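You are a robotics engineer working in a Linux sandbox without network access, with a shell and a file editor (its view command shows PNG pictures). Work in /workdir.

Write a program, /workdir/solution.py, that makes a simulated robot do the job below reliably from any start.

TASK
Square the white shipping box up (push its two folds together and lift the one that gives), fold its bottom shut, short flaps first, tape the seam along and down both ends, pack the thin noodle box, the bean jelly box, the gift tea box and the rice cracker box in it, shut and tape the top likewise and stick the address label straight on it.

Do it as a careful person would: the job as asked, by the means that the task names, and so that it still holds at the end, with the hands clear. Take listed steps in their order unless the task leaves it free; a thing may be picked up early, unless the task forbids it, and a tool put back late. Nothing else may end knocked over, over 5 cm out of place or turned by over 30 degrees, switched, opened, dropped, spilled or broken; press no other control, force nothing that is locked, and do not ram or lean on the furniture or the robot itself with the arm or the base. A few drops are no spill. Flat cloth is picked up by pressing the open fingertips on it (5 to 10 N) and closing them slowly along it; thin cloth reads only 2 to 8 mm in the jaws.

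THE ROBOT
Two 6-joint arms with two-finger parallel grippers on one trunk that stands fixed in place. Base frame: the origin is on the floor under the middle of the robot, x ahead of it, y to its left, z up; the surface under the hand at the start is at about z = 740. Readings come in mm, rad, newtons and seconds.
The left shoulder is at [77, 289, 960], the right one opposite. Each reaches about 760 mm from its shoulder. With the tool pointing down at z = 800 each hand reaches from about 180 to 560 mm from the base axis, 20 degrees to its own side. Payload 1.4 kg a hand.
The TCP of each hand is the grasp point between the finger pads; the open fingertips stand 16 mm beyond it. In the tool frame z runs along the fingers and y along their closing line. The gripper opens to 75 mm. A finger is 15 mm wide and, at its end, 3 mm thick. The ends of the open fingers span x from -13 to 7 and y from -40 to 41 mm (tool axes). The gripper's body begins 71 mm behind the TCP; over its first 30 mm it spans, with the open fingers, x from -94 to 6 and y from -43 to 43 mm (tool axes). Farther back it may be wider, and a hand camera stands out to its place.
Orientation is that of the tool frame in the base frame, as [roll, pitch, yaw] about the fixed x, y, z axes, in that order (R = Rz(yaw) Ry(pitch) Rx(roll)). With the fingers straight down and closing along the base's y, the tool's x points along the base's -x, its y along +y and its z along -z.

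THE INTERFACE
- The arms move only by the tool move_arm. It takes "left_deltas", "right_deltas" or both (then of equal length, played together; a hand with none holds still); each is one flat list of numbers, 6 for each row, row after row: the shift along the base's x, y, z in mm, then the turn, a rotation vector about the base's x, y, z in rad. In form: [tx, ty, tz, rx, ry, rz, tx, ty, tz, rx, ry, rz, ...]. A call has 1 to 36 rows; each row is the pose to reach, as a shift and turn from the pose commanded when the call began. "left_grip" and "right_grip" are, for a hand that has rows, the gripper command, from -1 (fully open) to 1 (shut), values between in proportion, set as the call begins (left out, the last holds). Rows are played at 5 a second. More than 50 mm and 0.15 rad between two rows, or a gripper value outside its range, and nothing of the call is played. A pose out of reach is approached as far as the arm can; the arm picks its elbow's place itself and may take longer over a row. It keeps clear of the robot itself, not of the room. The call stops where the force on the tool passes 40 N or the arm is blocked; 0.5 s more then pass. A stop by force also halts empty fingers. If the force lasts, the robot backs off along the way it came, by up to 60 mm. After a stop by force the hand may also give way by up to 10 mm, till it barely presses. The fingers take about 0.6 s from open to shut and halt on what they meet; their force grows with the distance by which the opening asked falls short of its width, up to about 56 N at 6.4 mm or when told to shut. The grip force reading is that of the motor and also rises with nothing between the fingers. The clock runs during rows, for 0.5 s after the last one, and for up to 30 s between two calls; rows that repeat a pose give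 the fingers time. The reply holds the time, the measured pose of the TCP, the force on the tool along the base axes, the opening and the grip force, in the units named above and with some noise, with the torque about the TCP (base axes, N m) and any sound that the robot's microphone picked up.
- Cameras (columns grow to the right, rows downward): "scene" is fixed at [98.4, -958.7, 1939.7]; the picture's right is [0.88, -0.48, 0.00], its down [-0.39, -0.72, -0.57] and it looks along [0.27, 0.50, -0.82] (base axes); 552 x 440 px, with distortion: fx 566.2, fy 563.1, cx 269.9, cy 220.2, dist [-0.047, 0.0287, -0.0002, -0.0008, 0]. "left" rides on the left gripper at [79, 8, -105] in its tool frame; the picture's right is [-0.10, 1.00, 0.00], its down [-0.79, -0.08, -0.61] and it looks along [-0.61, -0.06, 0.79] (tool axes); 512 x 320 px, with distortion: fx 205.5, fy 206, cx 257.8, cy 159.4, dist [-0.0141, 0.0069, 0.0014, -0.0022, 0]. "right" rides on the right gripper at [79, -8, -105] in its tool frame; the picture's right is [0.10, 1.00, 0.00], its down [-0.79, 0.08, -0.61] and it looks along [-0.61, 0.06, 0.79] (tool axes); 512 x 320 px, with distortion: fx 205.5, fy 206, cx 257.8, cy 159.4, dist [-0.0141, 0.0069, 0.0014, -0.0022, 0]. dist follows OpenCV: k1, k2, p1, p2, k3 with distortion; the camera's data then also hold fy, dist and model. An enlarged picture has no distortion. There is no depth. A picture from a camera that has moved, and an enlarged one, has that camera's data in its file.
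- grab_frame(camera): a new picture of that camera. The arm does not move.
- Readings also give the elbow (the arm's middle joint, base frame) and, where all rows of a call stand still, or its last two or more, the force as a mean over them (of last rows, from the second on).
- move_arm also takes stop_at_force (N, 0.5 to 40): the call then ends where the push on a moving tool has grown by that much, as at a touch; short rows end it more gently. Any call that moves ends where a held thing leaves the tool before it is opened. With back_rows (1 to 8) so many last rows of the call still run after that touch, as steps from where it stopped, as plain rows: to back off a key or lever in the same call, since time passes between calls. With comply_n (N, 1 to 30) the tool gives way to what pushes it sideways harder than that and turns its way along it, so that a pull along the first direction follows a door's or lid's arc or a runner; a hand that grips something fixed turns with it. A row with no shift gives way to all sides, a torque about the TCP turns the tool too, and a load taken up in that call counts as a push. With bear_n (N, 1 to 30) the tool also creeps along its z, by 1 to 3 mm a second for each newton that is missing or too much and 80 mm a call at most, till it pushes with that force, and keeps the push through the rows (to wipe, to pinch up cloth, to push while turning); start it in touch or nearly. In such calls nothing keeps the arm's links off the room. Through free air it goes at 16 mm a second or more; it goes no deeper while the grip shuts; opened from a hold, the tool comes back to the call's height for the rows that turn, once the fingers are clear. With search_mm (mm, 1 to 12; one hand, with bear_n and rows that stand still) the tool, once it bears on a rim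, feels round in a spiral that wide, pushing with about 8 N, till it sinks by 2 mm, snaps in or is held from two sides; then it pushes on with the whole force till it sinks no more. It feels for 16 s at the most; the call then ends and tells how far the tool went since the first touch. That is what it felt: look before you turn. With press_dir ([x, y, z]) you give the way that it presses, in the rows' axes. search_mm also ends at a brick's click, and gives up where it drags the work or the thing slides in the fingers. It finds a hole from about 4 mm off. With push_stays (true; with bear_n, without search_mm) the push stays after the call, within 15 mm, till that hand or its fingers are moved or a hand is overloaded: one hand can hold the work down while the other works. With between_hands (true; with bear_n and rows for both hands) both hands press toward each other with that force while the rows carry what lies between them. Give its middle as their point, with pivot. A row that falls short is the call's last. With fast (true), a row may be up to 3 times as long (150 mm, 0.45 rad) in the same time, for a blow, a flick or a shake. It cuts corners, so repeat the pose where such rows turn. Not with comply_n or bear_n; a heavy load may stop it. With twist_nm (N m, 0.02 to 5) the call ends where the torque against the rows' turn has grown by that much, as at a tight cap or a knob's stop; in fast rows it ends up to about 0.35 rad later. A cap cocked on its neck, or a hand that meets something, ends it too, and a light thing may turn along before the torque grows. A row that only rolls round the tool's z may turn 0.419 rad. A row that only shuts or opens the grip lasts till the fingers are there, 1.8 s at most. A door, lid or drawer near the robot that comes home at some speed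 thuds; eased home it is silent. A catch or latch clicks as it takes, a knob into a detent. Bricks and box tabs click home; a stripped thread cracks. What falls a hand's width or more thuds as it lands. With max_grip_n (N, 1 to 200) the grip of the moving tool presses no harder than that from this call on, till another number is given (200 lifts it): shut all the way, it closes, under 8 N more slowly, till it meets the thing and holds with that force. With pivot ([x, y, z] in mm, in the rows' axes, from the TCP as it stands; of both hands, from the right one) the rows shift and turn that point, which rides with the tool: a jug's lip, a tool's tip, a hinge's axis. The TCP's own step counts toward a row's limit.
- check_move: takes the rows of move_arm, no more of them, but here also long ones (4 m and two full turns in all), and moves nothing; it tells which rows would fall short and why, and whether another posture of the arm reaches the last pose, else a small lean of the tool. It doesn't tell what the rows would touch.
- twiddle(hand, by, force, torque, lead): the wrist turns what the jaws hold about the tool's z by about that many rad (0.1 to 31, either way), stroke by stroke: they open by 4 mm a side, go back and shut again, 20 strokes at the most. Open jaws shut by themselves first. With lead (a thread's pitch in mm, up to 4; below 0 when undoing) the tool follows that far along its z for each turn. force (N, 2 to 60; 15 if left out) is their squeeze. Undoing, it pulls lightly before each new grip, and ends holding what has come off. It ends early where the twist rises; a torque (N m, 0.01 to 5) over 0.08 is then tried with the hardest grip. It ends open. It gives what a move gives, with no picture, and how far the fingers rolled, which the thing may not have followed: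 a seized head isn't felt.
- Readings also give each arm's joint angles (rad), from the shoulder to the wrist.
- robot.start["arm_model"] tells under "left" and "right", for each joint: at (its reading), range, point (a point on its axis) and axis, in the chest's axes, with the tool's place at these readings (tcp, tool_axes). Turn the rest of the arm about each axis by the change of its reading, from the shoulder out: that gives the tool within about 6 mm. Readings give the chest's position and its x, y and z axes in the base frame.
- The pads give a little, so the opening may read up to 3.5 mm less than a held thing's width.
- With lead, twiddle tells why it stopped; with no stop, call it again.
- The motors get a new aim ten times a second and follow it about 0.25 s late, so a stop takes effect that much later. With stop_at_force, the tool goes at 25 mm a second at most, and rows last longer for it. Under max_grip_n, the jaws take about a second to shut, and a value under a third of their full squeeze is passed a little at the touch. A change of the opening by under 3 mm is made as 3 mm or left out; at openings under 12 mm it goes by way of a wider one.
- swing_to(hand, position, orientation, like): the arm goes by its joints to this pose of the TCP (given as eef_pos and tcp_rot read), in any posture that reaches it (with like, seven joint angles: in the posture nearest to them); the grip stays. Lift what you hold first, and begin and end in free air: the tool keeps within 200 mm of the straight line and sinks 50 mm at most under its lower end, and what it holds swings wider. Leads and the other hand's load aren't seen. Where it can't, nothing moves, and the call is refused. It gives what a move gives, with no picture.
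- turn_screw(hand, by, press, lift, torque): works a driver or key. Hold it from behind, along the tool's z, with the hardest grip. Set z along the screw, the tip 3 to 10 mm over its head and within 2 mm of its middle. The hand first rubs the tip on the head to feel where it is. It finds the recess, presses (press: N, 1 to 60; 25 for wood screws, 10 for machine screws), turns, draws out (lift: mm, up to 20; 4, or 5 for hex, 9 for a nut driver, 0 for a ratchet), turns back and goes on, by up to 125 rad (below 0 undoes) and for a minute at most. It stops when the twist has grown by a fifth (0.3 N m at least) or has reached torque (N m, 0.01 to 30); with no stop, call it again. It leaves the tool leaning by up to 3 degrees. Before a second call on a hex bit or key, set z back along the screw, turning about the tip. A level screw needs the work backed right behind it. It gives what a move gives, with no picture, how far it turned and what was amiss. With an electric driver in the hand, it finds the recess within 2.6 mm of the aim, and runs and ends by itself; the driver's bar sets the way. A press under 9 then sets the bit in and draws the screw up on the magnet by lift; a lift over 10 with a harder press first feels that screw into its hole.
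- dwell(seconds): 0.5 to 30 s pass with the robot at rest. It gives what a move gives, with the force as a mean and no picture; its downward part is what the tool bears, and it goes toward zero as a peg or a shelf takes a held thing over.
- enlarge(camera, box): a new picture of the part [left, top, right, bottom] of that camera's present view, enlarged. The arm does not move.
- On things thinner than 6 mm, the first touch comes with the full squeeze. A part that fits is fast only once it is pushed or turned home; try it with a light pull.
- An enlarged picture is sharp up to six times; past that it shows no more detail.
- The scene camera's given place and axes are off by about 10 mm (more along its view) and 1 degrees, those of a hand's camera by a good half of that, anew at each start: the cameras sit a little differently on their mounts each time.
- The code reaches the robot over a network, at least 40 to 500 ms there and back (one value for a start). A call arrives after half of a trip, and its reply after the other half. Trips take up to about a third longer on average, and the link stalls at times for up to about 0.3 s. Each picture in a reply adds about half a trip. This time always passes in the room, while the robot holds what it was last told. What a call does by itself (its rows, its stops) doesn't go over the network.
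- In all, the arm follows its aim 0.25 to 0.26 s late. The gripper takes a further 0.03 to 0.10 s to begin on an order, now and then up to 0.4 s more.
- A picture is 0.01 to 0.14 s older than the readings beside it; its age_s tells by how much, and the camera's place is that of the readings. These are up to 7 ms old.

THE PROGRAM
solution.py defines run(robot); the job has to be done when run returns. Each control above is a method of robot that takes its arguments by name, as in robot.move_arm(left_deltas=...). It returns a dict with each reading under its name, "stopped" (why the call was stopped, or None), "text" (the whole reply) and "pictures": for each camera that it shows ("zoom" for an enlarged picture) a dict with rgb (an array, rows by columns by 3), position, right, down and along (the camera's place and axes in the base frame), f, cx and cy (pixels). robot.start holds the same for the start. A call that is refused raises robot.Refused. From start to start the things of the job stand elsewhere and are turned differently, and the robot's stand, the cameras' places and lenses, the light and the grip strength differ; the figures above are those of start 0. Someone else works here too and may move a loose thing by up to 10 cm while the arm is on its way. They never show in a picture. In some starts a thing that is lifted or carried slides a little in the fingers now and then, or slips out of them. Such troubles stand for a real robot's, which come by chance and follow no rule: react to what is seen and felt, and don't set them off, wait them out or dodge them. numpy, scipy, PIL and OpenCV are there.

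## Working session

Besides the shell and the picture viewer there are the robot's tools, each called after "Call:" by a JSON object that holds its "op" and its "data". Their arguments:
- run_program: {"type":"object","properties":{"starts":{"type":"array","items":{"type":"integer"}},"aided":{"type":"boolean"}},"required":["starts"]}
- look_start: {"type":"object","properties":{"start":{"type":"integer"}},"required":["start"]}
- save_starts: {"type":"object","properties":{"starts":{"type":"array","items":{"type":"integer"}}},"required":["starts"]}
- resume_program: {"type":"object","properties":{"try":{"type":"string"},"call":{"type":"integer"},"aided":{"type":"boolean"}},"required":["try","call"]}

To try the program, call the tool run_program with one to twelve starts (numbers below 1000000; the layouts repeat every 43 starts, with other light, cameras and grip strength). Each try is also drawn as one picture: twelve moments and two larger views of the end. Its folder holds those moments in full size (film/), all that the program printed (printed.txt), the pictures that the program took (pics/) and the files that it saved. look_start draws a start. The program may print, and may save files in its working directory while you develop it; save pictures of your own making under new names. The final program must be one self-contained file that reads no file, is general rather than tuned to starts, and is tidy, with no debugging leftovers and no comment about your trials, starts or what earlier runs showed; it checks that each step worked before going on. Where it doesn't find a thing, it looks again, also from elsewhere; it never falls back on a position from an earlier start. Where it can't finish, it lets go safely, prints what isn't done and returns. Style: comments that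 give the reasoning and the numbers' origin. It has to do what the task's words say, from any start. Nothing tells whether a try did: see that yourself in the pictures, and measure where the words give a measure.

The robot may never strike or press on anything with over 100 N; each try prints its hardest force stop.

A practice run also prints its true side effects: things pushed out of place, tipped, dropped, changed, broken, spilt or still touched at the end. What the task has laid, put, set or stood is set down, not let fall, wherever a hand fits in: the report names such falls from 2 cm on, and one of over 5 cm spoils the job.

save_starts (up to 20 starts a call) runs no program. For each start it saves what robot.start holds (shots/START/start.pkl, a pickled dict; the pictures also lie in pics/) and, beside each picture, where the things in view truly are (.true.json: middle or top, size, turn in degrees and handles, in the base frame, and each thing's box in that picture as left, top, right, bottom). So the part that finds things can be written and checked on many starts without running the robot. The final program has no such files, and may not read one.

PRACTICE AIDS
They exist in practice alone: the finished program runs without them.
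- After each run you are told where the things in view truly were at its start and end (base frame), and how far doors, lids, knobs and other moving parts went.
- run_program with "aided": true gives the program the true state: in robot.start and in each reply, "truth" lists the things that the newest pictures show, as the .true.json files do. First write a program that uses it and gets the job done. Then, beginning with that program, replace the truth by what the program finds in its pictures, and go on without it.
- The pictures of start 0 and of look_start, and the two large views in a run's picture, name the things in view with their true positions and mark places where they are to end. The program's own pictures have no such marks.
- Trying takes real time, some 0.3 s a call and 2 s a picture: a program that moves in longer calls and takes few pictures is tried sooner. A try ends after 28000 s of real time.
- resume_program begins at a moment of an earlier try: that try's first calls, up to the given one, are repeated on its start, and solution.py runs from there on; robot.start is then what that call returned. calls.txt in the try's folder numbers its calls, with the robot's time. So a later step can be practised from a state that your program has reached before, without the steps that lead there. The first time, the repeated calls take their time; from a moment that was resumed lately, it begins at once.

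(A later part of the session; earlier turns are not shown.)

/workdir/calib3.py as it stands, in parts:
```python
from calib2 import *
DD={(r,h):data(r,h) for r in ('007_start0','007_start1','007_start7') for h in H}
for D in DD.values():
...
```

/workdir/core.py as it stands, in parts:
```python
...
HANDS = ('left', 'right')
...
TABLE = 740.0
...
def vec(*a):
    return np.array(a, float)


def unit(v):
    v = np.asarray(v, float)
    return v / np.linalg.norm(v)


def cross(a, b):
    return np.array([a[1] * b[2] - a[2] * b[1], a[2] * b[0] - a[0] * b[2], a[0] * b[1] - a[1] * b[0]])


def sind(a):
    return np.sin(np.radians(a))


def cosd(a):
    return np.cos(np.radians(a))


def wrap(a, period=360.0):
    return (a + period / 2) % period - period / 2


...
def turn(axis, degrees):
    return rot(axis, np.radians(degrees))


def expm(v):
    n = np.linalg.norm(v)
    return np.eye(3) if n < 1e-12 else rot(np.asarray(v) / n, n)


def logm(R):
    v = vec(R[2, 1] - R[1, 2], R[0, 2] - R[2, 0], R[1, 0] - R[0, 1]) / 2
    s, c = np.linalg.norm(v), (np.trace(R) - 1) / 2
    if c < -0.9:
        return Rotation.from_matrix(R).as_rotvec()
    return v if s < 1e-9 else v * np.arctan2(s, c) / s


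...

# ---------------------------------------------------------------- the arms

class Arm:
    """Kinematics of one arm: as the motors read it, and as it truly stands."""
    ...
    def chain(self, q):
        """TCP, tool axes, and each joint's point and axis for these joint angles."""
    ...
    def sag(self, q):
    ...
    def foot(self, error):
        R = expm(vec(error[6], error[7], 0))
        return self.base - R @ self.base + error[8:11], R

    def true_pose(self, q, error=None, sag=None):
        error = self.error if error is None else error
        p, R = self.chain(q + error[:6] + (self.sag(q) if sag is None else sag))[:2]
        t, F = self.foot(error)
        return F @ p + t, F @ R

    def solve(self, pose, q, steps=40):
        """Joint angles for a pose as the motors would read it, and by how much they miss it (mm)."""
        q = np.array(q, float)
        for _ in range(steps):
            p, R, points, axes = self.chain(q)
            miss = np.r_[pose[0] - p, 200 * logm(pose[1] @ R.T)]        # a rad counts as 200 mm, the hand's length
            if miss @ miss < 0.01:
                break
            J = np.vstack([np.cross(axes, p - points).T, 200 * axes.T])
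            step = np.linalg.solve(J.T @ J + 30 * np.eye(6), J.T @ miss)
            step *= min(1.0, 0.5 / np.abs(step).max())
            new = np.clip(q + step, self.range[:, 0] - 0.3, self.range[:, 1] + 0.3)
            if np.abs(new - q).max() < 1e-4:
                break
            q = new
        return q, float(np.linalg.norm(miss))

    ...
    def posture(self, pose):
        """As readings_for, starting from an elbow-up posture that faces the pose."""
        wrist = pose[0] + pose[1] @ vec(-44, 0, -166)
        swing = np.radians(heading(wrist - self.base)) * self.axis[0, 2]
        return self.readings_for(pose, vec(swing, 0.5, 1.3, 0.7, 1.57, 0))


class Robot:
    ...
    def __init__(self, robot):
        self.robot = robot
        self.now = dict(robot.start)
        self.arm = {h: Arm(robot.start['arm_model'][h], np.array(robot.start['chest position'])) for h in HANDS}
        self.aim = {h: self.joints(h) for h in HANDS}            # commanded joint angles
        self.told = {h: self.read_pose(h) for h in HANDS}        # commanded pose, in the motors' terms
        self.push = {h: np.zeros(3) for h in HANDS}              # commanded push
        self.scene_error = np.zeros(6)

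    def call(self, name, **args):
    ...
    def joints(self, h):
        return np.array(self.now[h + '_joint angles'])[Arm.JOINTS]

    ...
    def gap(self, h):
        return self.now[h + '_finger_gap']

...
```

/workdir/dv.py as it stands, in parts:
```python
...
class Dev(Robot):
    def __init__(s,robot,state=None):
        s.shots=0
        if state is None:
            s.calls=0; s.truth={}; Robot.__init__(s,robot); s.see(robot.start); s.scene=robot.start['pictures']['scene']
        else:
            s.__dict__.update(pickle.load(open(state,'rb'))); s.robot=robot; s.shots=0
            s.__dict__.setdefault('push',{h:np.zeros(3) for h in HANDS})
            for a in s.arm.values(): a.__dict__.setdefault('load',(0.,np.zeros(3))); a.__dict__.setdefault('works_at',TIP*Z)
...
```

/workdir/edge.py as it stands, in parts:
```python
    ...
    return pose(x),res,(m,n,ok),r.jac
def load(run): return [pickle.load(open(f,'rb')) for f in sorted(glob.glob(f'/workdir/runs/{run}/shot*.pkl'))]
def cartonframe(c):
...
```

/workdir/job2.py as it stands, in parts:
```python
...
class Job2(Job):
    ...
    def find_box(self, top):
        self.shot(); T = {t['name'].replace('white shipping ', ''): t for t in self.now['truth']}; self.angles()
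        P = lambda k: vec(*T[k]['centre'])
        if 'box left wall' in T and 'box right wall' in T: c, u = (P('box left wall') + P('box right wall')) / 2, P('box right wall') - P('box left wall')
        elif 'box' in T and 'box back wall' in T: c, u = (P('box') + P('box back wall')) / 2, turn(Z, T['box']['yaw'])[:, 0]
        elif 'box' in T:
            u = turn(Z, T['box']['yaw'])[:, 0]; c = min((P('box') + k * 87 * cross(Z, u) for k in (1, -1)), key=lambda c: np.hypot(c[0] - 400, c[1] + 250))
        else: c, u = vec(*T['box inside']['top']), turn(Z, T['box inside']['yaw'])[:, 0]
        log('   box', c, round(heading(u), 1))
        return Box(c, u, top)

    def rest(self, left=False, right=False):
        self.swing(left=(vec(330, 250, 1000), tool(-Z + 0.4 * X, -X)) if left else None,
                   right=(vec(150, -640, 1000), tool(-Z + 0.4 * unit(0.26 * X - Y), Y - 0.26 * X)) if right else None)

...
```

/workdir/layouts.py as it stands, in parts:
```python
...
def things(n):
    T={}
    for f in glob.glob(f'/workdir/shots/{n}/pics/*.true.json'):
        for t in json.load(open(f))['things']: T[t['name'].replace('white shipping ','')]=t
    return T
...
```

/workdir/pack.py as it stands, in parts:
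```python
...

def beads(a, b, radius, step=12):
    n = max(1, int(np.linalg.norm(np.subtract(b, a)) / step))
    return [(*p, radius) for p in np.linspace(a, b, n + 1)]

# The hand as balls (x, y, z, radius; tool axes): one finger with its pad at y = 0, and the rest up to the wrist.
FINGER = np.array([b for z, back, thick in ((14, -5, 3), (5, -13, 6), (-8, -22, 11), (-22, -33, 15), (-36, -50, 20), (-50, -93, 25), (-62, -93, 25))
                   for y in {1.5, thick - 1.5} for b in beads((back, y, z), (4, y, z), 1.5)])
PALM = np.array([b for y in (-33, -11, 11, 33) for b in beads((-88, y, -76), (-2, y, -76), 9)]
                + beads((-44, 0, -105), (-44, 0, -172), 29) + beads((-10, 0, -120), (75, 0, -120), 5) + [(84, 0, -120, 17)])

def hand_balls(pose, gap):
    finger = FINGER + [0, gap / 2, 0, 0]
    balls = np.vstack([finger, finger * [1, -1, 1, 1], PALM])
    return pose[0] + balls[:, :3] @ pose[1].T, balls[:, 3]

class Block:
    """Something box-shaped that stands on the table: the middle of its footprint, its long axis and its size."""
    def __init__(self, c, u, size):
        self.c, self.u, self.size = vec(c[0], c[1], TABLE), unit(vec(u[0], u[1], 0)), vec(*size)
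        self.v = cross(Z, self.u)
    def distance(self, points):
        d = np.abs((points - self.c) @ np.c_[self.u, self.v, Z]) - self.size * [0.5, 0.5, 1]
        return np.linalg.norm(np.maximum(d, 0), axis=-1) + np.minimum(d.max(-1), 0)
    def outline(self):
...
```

```bash
cd /workdir && python3 - <<'E'
import pickle,cv2,numpy as np,glob
ims=[]
for r,i in (('0',26),('0',31),('1',30),('1',35),('7',28),('7',40)):
    c=pickle.load(open(f'runs/007_start{r}/shot{i:03d}.pkl','rb')); ims.append(c['rgb'][...,::-1])
cv2.imwrite('v/a.png',np.vstack([np.hstack(ims[:3]),np.hstack(ims[3:])]))
E
```

```text
(no output)
```

View /workdir/v/a.png

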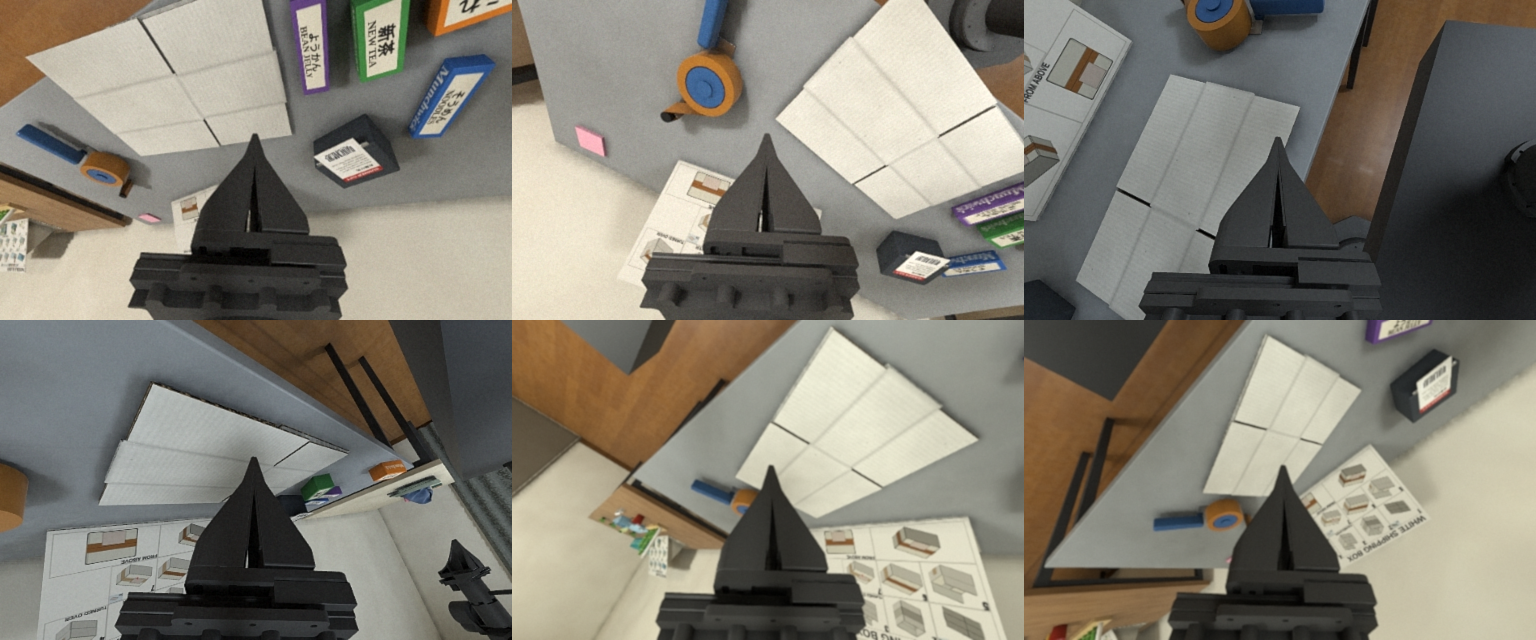

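```bash
mkdir -p /workdir/src && cd /workdir/src && python3 - <<'E'
s=open('../core.py').read()
s=s.replace('''# ---------------------------------------------------------------- the arms
''','''def beads(a, b, radius, step=12):
    """Balls (x, y, z, radius) in a row from a to b."""
    n = max(1, int(np.linalg.norm(np.subtract(b, a)) / step))
    return [(*p, radius) for p in np.linspace(a, b, n + 1)]


# ---------------------------------------------------------------- the arms

# The hand as balls in tool axes, measured in pictures of it: one finger with its pad at y = 0, and the rest.
FINGER = np.array([ball for z, back, thick in ((14, -5, 3), (5, -13, 6), (-8, -22, 11), (-22, -33, 15), (-36, -50, 20),
                                               (-50, -93, 25), (-62, -93, 25))
                   for y in {1.5, thick - 1.5} for ball in beads((back, y, z), (4, y, z), 1.5)])
PALM = np.array([ball for y in (-33, -11, 11, 33) for ball in beads((-88, y, -76), (-2, y, -76), 9)])
MOTOR = np.array(beads((-44, 0, -105), (-44, 0, -172), 29))
STALK = np.array(beads((-10, 0, -120), (75, 0, -120), 5) + [(84, 0, -120, 17)])
WRIST = vec(-44, 0, -166)                               # where the last two joints' axes meet


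def hand_parts(pose, gap):
    finger = FINGER + [0, gap / 2, 0, 0]
    return [np.c_[pose[0] + part[:, :3] @ pose[1].T, part[:, 3]] for part in (finger, finger * [1, -1, 1, 1], PALM, MOTOR, STALK)]

''')
s=s.replace('''    def solve(self, pose, q, steps=40):''','''    def parts(self, q, gap):
        """The hand's parts, the wrist, the forearm and the upper arm as they truly stand, each as balls."""
        p, R, points, axes = self.chain(q + self.error[:6] + self.sag(q))
        wrist = p + R @ WRIST
        out = axes[4] * np.sign(axes[4] @ (points[4] - wrist))
        links = [beads(wrist + 25 * out, wrist + 52 * out, 32) + beads(wrist + 45 * out, points[3], 35),
                 beads(points[3], points[2], 38, 25), beads(points[2], points[1], 42, 25)]
        t, F = self.foot(self.error)
        return [np.c_[part[:, :3] @ F.T + t, part[:, 3]] for part in hand_parts((p, R), gap) + [np.array(k) for k in links]]

    def solve(self, pose, q, steps=40):''')
s=s.replace("wrist = pose[0] + pose[1] @ vec(-44, 0, -166)","wrist = pose[0] + pose[1] @ WRIST").replace("        self.scene_error = np.zeros(6)\n","")
open('core.py','w').write(s)
E
cat > vision.py <<'E'
from core import *


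# ---------------------------------------------------------------- seeing

def colour(hue, width=22.0):
    """A channel that is high where a picture has a strong colour of this hue (degrees)."""
    def channel(rgb):
        r, g, b = np.moveaxis(rgb / (rgb.max(2, keepdims=True) + 15), 2, 0)
        x, y = r - (g + b) / 2, 0.866 * (g - b)
        ahead, beside = x * cosd(hue) + y * sind(hue), y * cosd(hue) - x * sind(hue)
        return np.maximum(ahead - 0.4 * np.abs(beside) / np.tan(np.radians(width)), 0)
    return channel


def white(rgb):
    """Brightness on a log scale, so that an edge is as strong in any exposure."""
    return np.log(rgb.min(2) + 25)


def dark(rgb):
    return -np.log(rgb.max(2) + 25)


RED, BROWN, GREEN, BLUE, PURPLE = colour(0, 14), colour(28, 16), colour(120, 30), colour(215), colour(272)


class View:
    """A hand camera's picture without its distortion, and where it was truly taken."""

    def __init__(self, picture, hand, arms, joints, gaps):
        self.hand, self.arms, self.joints, self.gaps = hand, arms, joints, gaps
        self.focus, self.centre = vec(picture['f'], picture.get('fy', picture['f'])), vec(picture['cx'], picture['cy'])
        lens = np.array([[self.focus[0], 0, self.centre[0]], [0, self.focus[1], self.centre[1]], [0, 0, 1]])
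        flat = lambda image: cv2.undistort(image.astype(np.float32), lens, np.array(picture.get('dist', np.zeros(5)), float))
        self.covered = flat(np.ones(picture['rgb'].shape[:2])) > 0.99
        rgb = cv2.GaussianBlur(flat(picture['rgb']), (0, 0), 0.7)
        grey = rgb[(rgb.min(2) > 0.7 * rgb.max(2)) & (rgb.min(2) > 70)].sum(0) + 1      # table, card and walls
        self.rgb = (rgb * grey.mean() / grey).astype(np.float32)
        p, R = arms[hand].chain(joints[hand])[:2]
        axes = Rotation.from_matrix(np.c_[picture['right'], picture['down'], picture['along']]).as_matrix()
        self.mount = R.T @ (picture['position'] - p), R.T @ axes
        self.sag = arms[hand].sag(joints[hand])
        self.update()

    def camera(self, error):
        p, R = self.arms[self.hand].true_pose(self.joints[self.hand], error, self.sag)
        return p + R @ (self.mount[0] + self.mount[1] @ error[11:14]), R @ self.mount[1] @ expm(error[14:17])

    def update(self):
        """Takes over the arms' present calibration, and masks out what the robot hides."""
        self.place, self.axes = self.camera(self.arms[self.hand].error)
        hidden = np.uint8(~self.covered)
        for h, arm in self.arms.items():
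            for part in arm.parts(self.joints[h], self.gaps[h])[:3 if h == self.hand else None]:
                rim = (part[:, None, :3] + (part[:, 3:, None] + 5) * np.vstack([self.axes.T, -self.axes.T])).reshape(-1, 3)
                rim = rim[(rim - self.place) @ self.axes[:, 2] > 15]
                if len(rim) > 2:
                    cv2.fillConvexPoly(hidden, cv2.convexHull(np.int32(self.project(rim).clip(-4000, 4000))), 1)
        hidden[[0, -1]] = hidden[:, [0, -1]] = 1
        self.clear = cv2.dilate(hidden, np.ones((5, 5))) == 0

    def project(self, points, camera=None):
        place, axes = camera or (self.place, self.axes)
        local = (points - place) @ axes
        return local[..., :2] / np.maximum(local[..., 2:], 1) * self.focus + self.centre

    def on_level(self, pixels, height):
        """The points at this height that these pixels show."""
        rays = np.c_[(pixels - self.centre) / self.focus, np.ones(len(pixels))] @ self.axes.T
        return self.place + rays * (height - self.place[2]) / np.minimum(rays[:, 2:], -1e-3)

    def index(self, pixels):
        rows, columns = self.clear.shape
        return np.clip(pixels[..., 1] + 0.5, 0, rows - 1).astype(int), np.clip(pixels[..., 0] + 0.5, 0, columns - 1).astype(int)

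    def sample(self, channel, points):
        """The channel's value at these points; nan where the view does not show them."""
        at = self.index(self.project(points))
        return np.where(self.clear[at], channel(self.rgb)[at], np.nan)

    def edge_distances(self, channel, sided):
        """For each of 16 directions, the distance (px) to the nearest edge that rises that way."""
        dx, dy = (cv2.Sobel(cv2.GaussianBlur(channel(self.rgb), (0, 0), 0.7), cv2.CV_32F, *d) for d in ((1, 0), (0, 1)))
        edges = (cv2.Canny(np.int16(1000 * dx), np.int16(1000 * dy), 130, 200, L2gradient=True) > 0) & self.clear
        angle, period = np.degrees(np.arctan2(dy, dx)), 360 if sided else 180
        return np.array([cv2.distanceTransform(np.uint8(~(edges & (np.abs(wrap(angle - 22.5 * k, period)) < 20))), cv2.DIST_L2, 3)
                         for k in range(16)])

    def outline(self, shape, points, along, inward, faces):
        """Where the shape's edge points lie in the picture, their normals there, and which of them can be seen."""
        pixels = self.project(points)
        step = self.project(points + along) - pixels
        length = np.linalg.norm(step, axis=-1, keepdims=True) + 1e-9
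        normal = step[..., ::-1] * [-1, 1] / length
        normal *= np.where(((self.project(points + inward) - pixels) * normal).sum(-1, keepdims=True) < 0, -1, 1)
        sight = self.place - points
        a, b = ((sight * face).sum(-1) > 0 for face in faces)
        seen = (a ^ b if shape.sided else a | b) & (sight @ self.axes[:, 2] < -25) & self.clear[self.index(pixels)]
        return pixels, normal, seen

    def edges_near(self, shape, pose, reach):
        """The strongest edge within `reach` px of each of the shape's points: which points, where, normals, and how many are in view."""
        pixels, normal, seen = self.outline(shape, *shape.at(pose))
        steps = np.arange(-reach - 1, reach + 1.01, 0.5)
        lines = pixels[:, None] + steps[:, None] * normal[:, None]
        beside = normal[:, None, ::-1] * [1.5, -1.5]
        image = shape.channel(self.rgb)
        profile = sum(map_coordinates(image, np.moveaxis(lines + k * beside, 2, 0)[::-1], order=1, mode='nearest') for k in (-1, 0, 1)) / 3
        rise = (profile[:, 2:] - profile[:, :-2]) * self.clear[self.index(lines[:, 1:-1])]
        rise = rise if shape.sided else np.abs(rise)
        peak = (rise[:, 1:-1] >= rise[:, :-2]) & (rise[:, 1:-1] > rise[:, 2:])
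        best = np.argmax(peak * rise[:, 1:-1] * np.exp(-(steps[2:-2] / reach) ** 2), 1) + 1
        a, b, c = (rise[np.arange(len(best)), best + k] for k in (-1, 0, 1))
        offset = steps[best + 1] + 0.25 * np.clip((a - c) / np.minimum(a - 2 * b + c, -1e-9), -2, 2)
        found = np.flatnonzero(seen & (b > 0.025) & (b >= np.maximum(a, c)))
        return found, (pixels + offset[:, None] * normal)[found], normal[found], seen.sum()


class Shape:
    """A thing's edges as points in its own frame, whose origin lies on the table.

    An edge is (start, end, normal of one face, normal of the other, direction into the thing). A sided shape is
    matched by its silhouette, where the channel rises into the thing; any other by all edges that face the camera."""

    def __init__(self, channel, edges, step, sided=True, leans=1):
        self.channel, self.sided, self.leans, rows = channel, sided, leans, []
        for a, b, *directions in np.array(edges, float):
            n = max(1, round(np.linalg.norm(b - a) / step))
            rows += [(a + (b - a) * (k + 0.5) / n, unit(b - a), *directions) for k in range(n)]
        self.rows = np.array(rows).transpose(1, 0, 2)

    def at(self, pose):
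        """pose: x, y, yaw and, if given, shear, height, roll and pitch (mm, degrees)."""
        x, y, yaw, shear, height, roll, pitch = np.r_[pose, np.zeros(7 - len(pose))]
        frame = np.eye(3)
        frame[[0, self.leans], self.leans] = sind(shear), cosd(shear)
        points, along, a, b, inward = self.rows @ (turn(Z, yaw) @ turn(X, roll) @ turn(Y, pitch) @ frame).T
        return points + vec(x, y, TABLE + height), along, inward, (a, b)


def cuboid(size, centre=(0, 0)):
    """The edges of a cuboid that stands on the table."""
    half, edges = vec(*size) / 2, []
    middle = vec(*centre, half[2])
    for along, first, second in ((X, Y, Z), (Y, Z, X), (Z, X, Y)):
        for a in (first, -first):
            for b in (second, -second):
                edges.append((middle + (a + b - along) * half, middle + (a + b + along) * half, a, b, -(a + b)))
    return edges


def border(*corners):
    """The edges of a level patch along these corners, which go round it counterclockwise."""
    corners = np.array(corners, float)
    return [(a, b, Z, -Z, unit(cross(Z, b - a))) for a, b in zip(corners, corners[1:])]


def search(shape, views, places, yaws, slack=5.0, shears=(0,)):
    """The poses of the grid that lay the shape's edges on those of the pictures best, within `slack` px; the best first."""
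    places = np.c_[places, np.zeros(len(places))]
    turns = [(yaw, shear) for yaw in yaws for shear in shears]
    scores = np.zeros((len(turns), len(places)))
    for view in views:
        distances = view.edge_distances(shape.channel, shape.sided)
        for score, turned in zip(scores, turns):
            points, *rest = shape.at((0, 0, *turned))
            pixels, normal, seen = view.outline(shape, points + places[:, None], *rest)
            direction = np.rint(np.arctan2(normal[..., 1], normal[..., 0]) * 8 / np.pi).astype(int) % 16
            match = np.maximum(1 - (distances[(direction, *view.index(pixels))] / slack) ** 2, 0)
            score += (seen * (match - 0.3)).sum(1)              # 0.3: what a wrong pose finds by chance
    best = []
    for k in np.argsort(-scores, axis=None)[:400]:
        pose = np.r_[places[k % len(places), :2], turns[k // len(places)]]
        if len(best) < 4 and all(np.abs(pose - other).max() > 17 for other in best):
            best.append(pose)
    return best


def grid(centre, reach, step):
    steps = np.arange(-(reach // step), reach // step + 1) * step
    return np.array([(centre[0] + a, centre[1] + b) for a in steps for b in steps if np.hypot(a, b) <= reach + step / 2])


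class Match:
    """A shape's pose, refined on the pictures. spread: how far each of the pose's numbers may plausibly be off."""

    def __init__(self, shape, views, pose, spread=(15, 15, 8), reaches=(7, 4, 2.5)):
        self.shape, self.views = shape, views
        free = np.flatnonzero(spread)
        start = np.r_[pose, np.zeros(7 - len(pose))]
        scale = np.eye(7)[free] * np.array(spread)[free, None]
        x = np.zeros(len(free))
        for reach in reaches:
            self.edges = [view.edges_near(shape, start + x @ scale, reach) for view in views]
            x = least_squares(lambda x: np.r_[self.misses(start + x @ scale), x], x, loss='cauchy', f_scale=reach / 3.5, max_nfev=12).x
        self.pose = start + x @ scale
        self.hits = int((np.abs(self.misses(self.pose)) < 1.2).sum())
        self.seen = sum(e[3] for e in self.edges)
        self.share = self.hits / max(self.seen, 1)
        self.score = self.hits - 0.35 * self.seen

    def misses(self, pose, cameras=None):
        points = self.shape.at(pose)[0]
        return np.concatenate([((view.project(points[found], cameras and cameras[k]) - pixels) * normal).sum(1)
                               for k, (view, (found, pixels, normal, _)) in enumerate(zip(self.views, self.edges))])


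def best_match(shape, views, poses, **options):
    return max((Match(shape, views, pose, **options) for pose in poses), key=lambda match: match.score)


def flat_carton():
    """The flaps of the flat carton's upper layer; the origin lies under the middle of the lower layer's long wall."""
    edges = []
    for left, right, end in ((-117, 47, 133), (53, 287, 137)):
        at = lambda along, across: (along, across, np.interp(along, [-120, 50], [7.5, 13.5]))
        edges += border(at(right, 56), at(right, end), at(left, end), at(left, 56))
        edges += border(at(left, -56), at(left, -end), at(right, -end), at(right, -56))
    return Shape(white, edges, 12)


FLAT = flat_carton()

# What the makers' figures allow an arm's errors to be (see Arm.error).
ERRORS = np.r_[np.radians([1, 1, 1, 3, 3, 3, 0.7, 1.2]), 4, 3, 2, 5, 5, 7, np.radians([0.5, 0.5, 0.5])]


def calibrate(arms, views, guess):
    """Finds both arms' errors, and the flat carton's pose, from views of it. Returns the pose and the views that agree."""
    matches = []
    for view in views:          # at first each view finds the carton by itself, with all six freedoms
        poses = search(FLAT, [view], grid(guess, 90, 12), guess[2] + np.arange(-15, 16, 5), slack=9)
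        matches.append(best_match(FLAT, [view], poses[:2], spread=(30, 30, 10, 0, 15, 4, 4), reaches=(14, 9, 5, 2.5)))
    matches = [m for m in matches if m.share > 0.7 and m.hits > 30]
    if not matches:
        return guess, []
    x = np.r_[np.zeros(34), np.median([m.pose[:3] for m in matches], 0)]
    errors = lambda x: dict(zip(HANDS, x[:34].reshape(2, 17) * ERRORS))

    def misses(x):
        error = errors(x)
        return np.concatenate([m.misses(x[34:], [m.views[0].camera(error[m.views[0].hand])]) for m in matches])

    for scale in (6, 1.5, 0.8):
        # A view's points err together, so three px count as one standard deviation.
        robust = lambda r: np.sign(r) * scale * np.sqrt(np.log1p((r / scale) ** 2))
        x = least_squares(lambda x: np.r_[robust(misses(x)) / 2, x[:34]], x, max_nfev=12).x
        for h in HANDS:
            arms[h].error = errors(x)[h]
        for view in views:
            view.update()
        matches = [Match(FLAT, [view], x[34:], spread=(1, 1, 0.3), reaches=(scale + 2,)) for view in views]
        matches = [m for m in matches if m.share > 0.6 and m.hits > 15]
        if not matches:
            break
    return x[34:], [m.views[0] for m in matches]
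E
cat > ../ofl.py <<'E'
"""offline helpers for src modules"""
import sys,pickle,glob; sys.path.insert(0,'/workdir/src')
from vision import *
np.set_printoptions(precision=1,suppress=True,linewidth=220)
def start(n): return pickle.load(open(f'/workdir/shots/{n}/start.pkl','rb'))
def mkarms(S): return {h:Arm(S['arm_model'][h],np.array(S['chest position'])) for h in HANDS}
def mkview(pic,h,st,arms): return View(pic,h,arms,{k:np.array(st[k+'_joint angles'])[Arm.JOINTS] for k in HANDS},{k:st[k+'_finger_gap'] for k in HANDS})
def shots(run): return [pickle.load(open(f,'rb')) for f in sorted(glob.glob(f'/workdir/runs/{run}/shot*.pkl'))]
def draw(view,items=(),k=1,tag=''):
    im=np.uint8(np.clip(view.rgb,0,255))[...,::-1].copy(); im[~view.clear]=im[~view.clear]*0.6+[0,0,50]
    im=cv2.resize(im,None,fx=k,fy=k,interpolation=cv2.INTER_CUBIC)
    for shape,pose in items:
        px,n,seen=view.outline(shape,*shape.at(pose))
        for p in px[seen]: cv2.circle(im,tuple(np.int32(((p+.5)*k-.5)*4)),4,(0,0,255),-1,cv2.LINE_AA,2)
    im=im[::-1,::-1].copy(); cv2.putText(im,tag,(3,14),0,0.5,(0,255,255),1); return im
def sheet(ims,cols=3,name='a'):
    ims=list(ims)
    while len(ims)%cols: ims.append(ims[0]*0)
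    cv2.imwrite(f'/workdir/v/{name}.png',np.vstack([np.hstack(ims[i:i+cols]) for i in range(0,len(ims),cols)]))
E
cd .. && cat > /tmp/t.py <<'E'
import sys; sys.path.insert(0,'/workdir')
from ofl import *
import time, json
def things(n):
    T={}
    for f in glob.glob(f'/workdir/shots/{n}/pics/*.true.json'):
        for t in json.load(open(f))['things']: T[t['name'].replace('white shipping ','')]=t
    return T
ims=[]
for n in range(20):
    S=start(n); arms=mkarms(S); t=time.time(); v=mkview(S['pictures']['right'],'right',S,arms); T=things(n).get('box')
    poses=search(FLAT,[v],grid((420,-180),260,14),np.arange(-135,-44,6),slack=9)
    m=best_match(FLAT,[v],poses,spread=(30,30,10,0,15,4,4),reaches=(14,9,5,2.5))
    print(n,m.pose,m.hits,m.seen,T and (T['centre'],T['yaw']),round(time.time()-t,1))
    if n in (2,4,10,15,16,19): ims.append(draw(v,[(FLAT,m.pose)]))
sheet(ims)
E
cd /tmp && python3 t.py
```

```text
0 [ 409.5 -208.1  -99.5    0.    -6.8    2.1   -0.5] 77 83 ([407.0, -203.0, 742.0], -99.0) 0.9
1 [441.  -49.  -89.5   0.    3.1   1.7   1.8] 95 95 ([440.0, -65.0, 742.0], -90.0) 0.8
2 [ 346.9 -230.4  -80.3    0.    -1.3   -0.1    0.6] 73 73 ([353.0, -236.0, 742.0], -79.0) 0.8
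3 [ 359.1 -130.   -89.3    0.    -3.4    0.9    0.8] 59 59 None 0.8
4 [ 459.9 -225.9  -81.3    0.     2.6    3.3    0.9] 81 86 ([461.0, -236.0, 742.0], -78.0) 0.8
5 [ 397.  -225.5  -90.6    0.     0.9   -3.3   -0.5] 61 69 None 0.8
6 [ 421.1 -124.7  -81.3    0.    -7.7   -1.6   -0.5] 94 95 ([429.0, -125.0, 742.0], -85.0) 0.8
7 [ 440.1 -310.5  -68.9    0.   -20.2   -5.9    1.8] 95 95 ([457.0, -307.0, 742.0], -68.0) 0.8
8 [ 458.  -234.9 -101.9    0.    -4.4    2.     1.1] 82 82 ([447.0, -252.0, 742.0], -108.0) 0.8
9 [ 400.7 -274.6  -60.3    0.   -11.6   -0.9    0.7] 82 91 None 0.8
10 [ 344.7 -156.5  -60.4    0.     4.2    0.2    0. ] 81 81 ([349.0, -160.0, 742.0], -60.0) 0.8
11 [ 315.5 -108.7  -92.4    0.    -5.     2.1    0.6] 54 56 ([307.0, -112.0, 742.0], -90.0) 0.8
12 [ 392.2 -120.8  -87.9    0.    -8.5   -3.4   -1.5] 94 94 ([405.0, -116.0, 742.0], -90.0) 0.8
13 [ 389.2 -188.9 -109.5    0.     7.     2.2    1.7] 71 75 ([394.0, -205.0, 742.0], -109.0) 0.8
14 [ 480.1 -244.5  -70.5    0.     2.3    2.1   -1.4] 84 89 None 0.8
15 [ 358.5 -157.6  -77.6    0.     1.3   -2.4   -2.2] 87 87 ([366.0, -122.0, 742.0], -72.0) 0.8
16 [458.2 -26.1 -89.4   0.   -0.2  -2.    3.8] 89 89 ([476.0, -47.0, 742.0], -89.0) 0.8
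17 [ 433.6 -164.3  -88.2    0.     0.1   -1.1   -0.7] 91 95 ([440.0, -165.0, 742.0], -90.0) 0.8
18 [ 425.4  -81.6 -103.     0.     6.6    0.7    1.3] 105 105 ([419.0, -82.0, 742.0], -101.0) 0.8
19 [ 491.8 -173.6  -85.4    0.    -5.8   -1.2    0.7] 85 85 ([493.0, -170.0, 742.0], -84.0) 0.8
```

View /workdir/v/a.png

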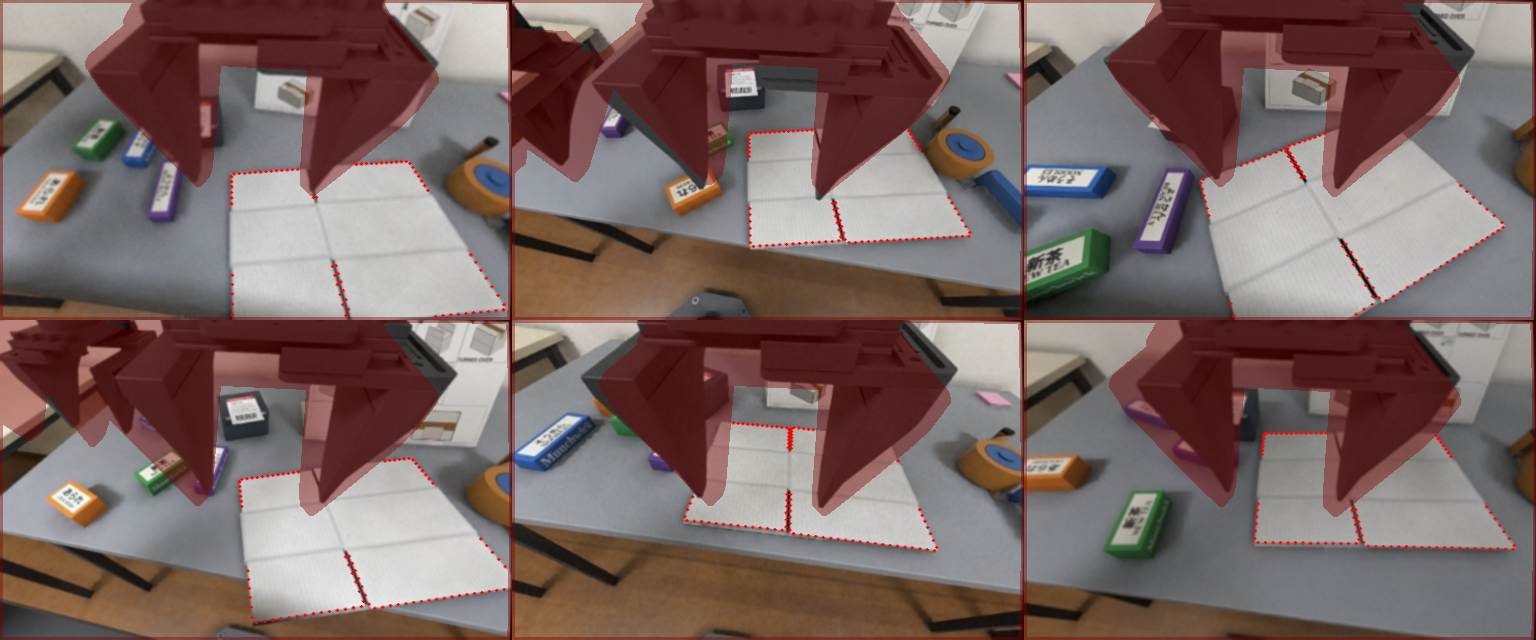

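```bash
cd /tmp && cat > t.py <<'E'
import sys; sys.path.insert(0,'/workdir')
from ofl import *
import time
for n,g in ((0,(409,-208,-99)),(1,(441,-49,-89)),(7,(440,-310,-69))):
    S=start(n); arms=mkarms(S); t=time.time(); C=[c for c in shots(f'007_start{n}') if c['cam']!='scene']
    V=[mkview(c,c['cam'],c['state'],arms) for c in C]; t1=time.time()-t
    pose,good=calibrate(arms,V,vec(*g)); old=pickle.load(open(f'/workdir/cal{n}.pkl','rb'))
    m=Match(FLAT,good,pose,reaches=(2.5,)); r=m.misses(m.pose)
    print(n,pose,len(good),len(V),'t',round(t1,1),round(time.time()-t,1),'med',np.median(abs(r)).round(2),m.share)
    for h in HANDS:
        e=arms[h].error; print('  ',np.degrees(e[:8]),e[8:14],np.degrees(e[14:])); e=old[h]; print('   ',np.degrees(e[:8]),e[8:14],np.degrees(e[14:]))
    pickle.dump({h:arms[h].error for h in HANDS},open(f'/tmp/full{n}.pkl','wb'))
    if n==0: ims=[draw(v,[(FLAT,pose)]) for v in V[::8]]
sheet(ims)
E
python3 t.py
```

```text
0 [ 399.8 -203.1  -99.5] 44 44 t 1.6 20.8 med 0.35 0.9388555606829718
   [-0.2 -0.4 -0.   1.1 -0.9  1.7  0.4 -0.5] [-0.7  1.6 -1.4  4.9  1.5 -0.7] [-0.2  0.1 -0.1]
    [-0.7 -0.4 -0.   1.1 -0.9  1.7  0.2 -0.5] [ 1.3  0.  -1.6  5.1  1.2 -1.1] [-0.2  0.1 -0.1]
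   [-0.6  0.1  0.2  1.5 -1.9 -0.9 -0.2 -1. ] [ 0.7 -1.6 -3.6  3.   4.4 -7.4] [ 0.   0.  -0.1]
    [-0.2  0.2  0.1  1.5 -1.9 -1.  -0.3 -1.1] [ 7.6 -3.9 -3.7  2.9  4.4 -7.3] [ 0.   0.  -0.1]
1 [427.6 -68.5 -90.8] 44 44 t 1.7 20.6 med 0.3 0.9581362346263008
   [ 0.5 -0.3  0.6  0.5 -0.7 -1.7  0.1 -0.5] [-1.5 -1.5  0.8  3.5 -3.3 13.1] [0.1 0.1 0.1]
    [-0.4 -0.3  0.5  0.6 -0.7 -1.8  0.1 -0.6] [ 3.9 -3.2  0.   3.3 -3.4 13. ] [0.1 0.2 0.1]
   [-0.6 -0.3  0.7  3.2  0.3  0.9  0.1 -0.7] [ 1.5  1.4 -2.2  1.8  1.7  1.7] [0.2 0.7 0.5]
    [ 0.2  0.2  0.4  3.2  0.3  1.   0.1 -1.1] [14.5  0.1 -3.2  1.3  1.7  1.8] [0.2 0.8 0.6]
7 [ 469.5 -303.7  -67.3] 44 44 t 1.6 20.8 med 0.32 0.9543807290556384
   [-1.6  1.  -0.7  0.1 -3.2  3.3  0.4 -1.7] [ 4.2  2.  -1.9 -1.4  0.5 -8.3] [-0.9 -0.3 -0.3]
    [-0.9  1.  -0.7  0.2 -3.2  3.3  0.3 -1.6] [-0.2  4.2 -2.1 -1.3 -0.  -8.5] [-0.9 -0.3 -0.3]
   [ 1.1  0.3  0.1 -4.6  0.9 -0.5  0.1 -1.1] [-4.2 -2.   0.5 -0.9 -5.4 -8.6] [-0.6  0.4  0.3]
    [ 0.3  0.1  0.3 -4.6  1.  -0.5  0.1 -1. ] [-15.7   0.5   1.4  -0.8  -6.2  -9.2] [-0.7  0.4  0.3]
```

```bash
cd /workdir && cat > design.py <<'E'
from ofl import *
import json
rng=np.random.default_rng(3)
S=start(0); arms=mkarms(S)
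LAY=[(407,-203,-99),(440,-65,-90),(353,-236,-79),(457,-307,-68),(447,-252,-108),(349,-160,-60),(307,-112,-90),(476,-47,-89),(493,-170,-84),(408,-275,-59)]
RESTQ={'left':np.radians([30,-10,100,60,90,0]),'right':np.radians([-70,-10,100,60,90,0])}
def safe(h,q,m=0):
    B=np.vstack(arms[h].parts(q,0)[:7]); H=np.vstack(arms[h].parts(q,0)[:6])
    return (B[:,2]-B[:,3]).min()>860-m and (B[:,0]+B[:,3]-0.5*(B[:,2]-740)).max()<490+m and (H[:,0]-H[:,3]).min()>140-m and (B[:,1].min()>-200 if h=='left' else B[:,1].max()<100)
def J(f,n,d=1e-3): f0=f(np.zeros(n)); return np.array([(f(d*e)-f0)/d for e in np.eye(n)]).T
out={}
for h in HANDS:
    arm=arms[h]; r=arm.range; base=mkview(S['pictures'][h],h,S,arms); base.gaps={k:0 for k in HANDS}; base.joints=dict(RESTQ); 
    W=[]
    while len(W)<60:
        q=rng.uniform(r[:,0]+.1,r[:,1]-.1); q[4]=rng.uniform(.8,2.35); p,R=arm.chain(q)[:2]
        if 250<p[0]<580 and 750<p[2]<950 and R[2,2]<(-0.1 if h=='left' else -0.65) and (-350<p[1]<350 if h=='left' else -720<p[1]<50) and q[1]>-0.3:
            s=arm.sag(q); W.append(J(lambda x:(lambda P:np.r_[P[0]+16*P[1][:,2],60*logm(P[1]@R.T)])(arm.true_pose(q,x*ERRORS,s)),17))
    W=np.vstack(W); Q=W.T@W/60
    base.joints[h]=np.radians([0,10,80,80,90,0]); base.update(); clear=base.clear.copy()
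    cands=[]
    while len(cands)<500:
        q=np.radians(np.round(np.degrees(rng.uniform(r[:,0]+.2,r[:,1]-.2))/5)*5); q[0]=np.radians(5*round(rng.uniform(-80,10)/5) if h=='left' else 5*round(rng.uniform(-50,70)/5)); q[1]=np.radians(5*round(rng.uniform(-25,70)/5)); q[4]=np.radians(5*round(rng.uniform(35,145)/5))
        p,R=arm.chain(q)[:2]
        if not(870<p[2]<1130 and R[2,2]<-0.25) or not safe(h,q): continue
        base.joints[h]=q; base.sag=arm.sag(q); base.place,base.axes=base.camera(np.zeros(17)); base.clear=clear
        I=[]; cams=[base.camera(1e-3*e*ERRORS) for e in np.eye(17)]; cnt=[]
        for L in LAY:
            P=FLAT.at(L); px,n,seen=base.outline(FLAT,*P); cnt.append(seen.sum())
            if seen.sum()<45: I.append(np.zeros((17,17))); continue
            A=np.array([((base.project(P[0],c)-px)*n).sum(1)[seen]/1e-3 for c in cams]).T
            B=A[:,:6]/ERRORS[:6]*np.radians([.1,.05,.05,.15,.15,.15]); C=np.eye(len(A))*1.5**2+B@B.T
            I.append(A.T@np.linalg.solve(C,A))
        if np.percentile(cnt,20)>55: cands.append((q,np.array(I)))
    cost=lambda I:np.sqrt(np.einsum('ij,kji->k',Q,np.linalg.inv(I+np.eye(17))))
    for N in (6,8,10):
        pick=[]
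        for it in range(4*N):
            if len(pick)==N: pick.pop(0)
            I0=sum((cands[k][1] for k in pick),np.zeros((len(LAY),17,17)))
            pick.append(min((k for k in range(len(cands)) if k not in pick),key=lambda k:cost(I0+cands[k][1]).mean()))
        print(h,N,cost(sum(cands[k][1] for k in pick)).round(2).tolist()); out[h,N]=[cands[k][0] for k in pick]
    for q in out[h,8]: print(np.degrees(q),arm.chain(q)[0],arm.chain(q)[1][:,2].round(2).tolist())
pickle.dump(out,open('/tmp/design.pkl','wb'))
E
time python3 design.py
```

```text
left 6 [2.65, 2.2, 2.81, 3.13, 2.96, 2.55, 2.46, 2.19, 2.62, 3.04]
left 8 [2.32, 1.94, 2.48, 2.71, 2.51, 2.24, 2.17, 1.93, 2.26, 2.65]
left 10 [2.08, 1.75, 2.26, 2.48, 2.27, 2.04, 1.99, 1.75, 2.04, 2.43]
[ 10.  50.  25.  70.  85. -60.] [ 620.3  224.8 1039.2] [0.55, -0.18, -0.82]
[ 10.  25. 145. -60.  55. -80.] [494.3 162.4 880.5] [0.66, -0.7, -0.28]
[ 10.  15. 120.  70.  70.  15.] [215.6 203.8 896.8] [-0.45, -0.27, -0.85]
[-50.  30. 105.  75.  55. -35.] [261.4 423.4 881.1] [0.18, -0.68, -0.71]
[  5.  20. 110.  75.  40. -95.] [299.8 179.2 900.4] [-0.34, -0.74, -0.58]
[  5. -20. 150.  10.  90. -45.] [348.3 305.8 892.2] [0.64, -0.06, -0.77]
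[ 10.   5. 135.  15.  35.  70.] [318.   91.9 944.4] [0.1, -0.85, -0.52]
[ 10.  50.  60.  70.  50. -20.] [468.6 130.9 891. ] [-0.11, -0.63, -0.77]
right 6 [1.69, 1.62, 1.78, 1.6, 1.58, 1.59, 1.96, 1.61, 1.47, 1.67]
right 8 [1.44, 1.45, 1.45, 1.38, 1.44, 1.32, 1.69, 1.5, 1.34, 1.37]
right 10 [1.31, 1.34, 1.31, 1.3, 1.28, 1.24, 1.44, 1.37, 1.23, 1.27]
[-45.  45.  70.  60.  35. -95.] [ 475.  -558.1  893.1] [0.61, 0.54, -0.57]
[ 50.  -5. 150. -10. 135.  90.] [347.5 -92.2 899.1] [0.86, -0.07, -0.5]
[ 30.  35.  75.  75. 105.  90.] [ 407.5 -100.3  903.6] [0.06, -0.27, -0.96]
[  55.   35.  100.   35.  145. -100.] [431.7 -50.4 914.8] [0.73, -0.39, -0.56]
[-35.  15. 160. -65.  70. -70.] [ 393.  -511.4  878.2] [0.92, -0.23, -0.32]
[ 50.  20. 120.  70. 110. -15.] [ 217.1 -218.2  884. ] [-0.04, -0.58, -0.81]
[-50.  20. 130.  75.  45.  65.] [ 272.1 -326.1  923.3] [0.22, 0.84, -0.5]
[-20.  15. 130.  65.  35. -55.] [ 246.8 -245.2  888.9] [0.01, 0.87, -0.5]
real	1m21.547s
user	1m20.546s
sys	0m0.137s
```

```bash
cd /workdir && cat > /tmp/t.py <<'E'
import sys; sys.path.insert(0,'/workdir')
from ofl import *
def rect(v,o,u,w,xr,yr,k):
    xs=np.arange(xr[0],xr[1],1/k); ys=np.arange(yr[1],yr[0],-1/k); P=o+xs[None,:,None]*u+ys[:,None,None]*w; px=np.float32(v.project(P))
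    im=np.uint8(cv2.remap(v.rgb,px[...,0],px[...,1],cv2.INTER_CUBIC).clip(0,255))[...,::-1].copy()
    for x in range(-200,200,20):
        for y in range(-200,200,20): cv2.circle(im,(int((x-xr[0])*k),int((yr[1]-y)*k)),1 if x or y else 3,(0,255,255),-1)
    return im
S=start(0); arms=mkarms(S)
for h,e in pickle.load(open('/workdir/cal0.pkl','rb')).items(): arms[h].error=e
V=[mkview(c,c['cam'],c['state'],arms) for c in shots('007_start0') if c['cam']!='scene']
G=turn(Z,2); g=vec(460,-657,0)
def best(p,n): return sorted([v for v in V if v.clear[v.index(v.project(p+np.array([[0,0,0],[70,0,0],[-70,0,0],[0,40,0],[0,-40,0]])))].all() and (p-v.place)@v.axes[:,2]>0],key=lambda v:np.linalg.norm(v.place-p))[:n]
ims=[]
for v in best(g+780*Z,3):
    print(v.place); ims+=[rect(v,g+z*Z,G[:,0],G[:,1],(-170,170),(-80,80),2.2) for z in (785,796)]
sheet(ims,2)
A=turn(Z,23); l=vec(597,-10,815)
sheet([rect(v,l,A[:,0],A[:,1],(-80,100),(-75,75),2.8) for v in best(l,3)],3,'b')
E
cd /tmp && python3 t.py && python3 -c "
import cv2,numpy as np
a,b=cv2.imread('/workdir/v/a.png'),cv2.imread('/workdir/v/b.png'); w=min(a.shape[1],b.shape[1]); cv2.imwrite('/workdir/v/a.png',np.vstack([a[:,:w],b[:,:w]]))"
```

```text
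[ 292.5 -539.7 1128.5]
[ 178.4 -283.3  991.6]
[ 194.8 -262.6 1015. ]
```

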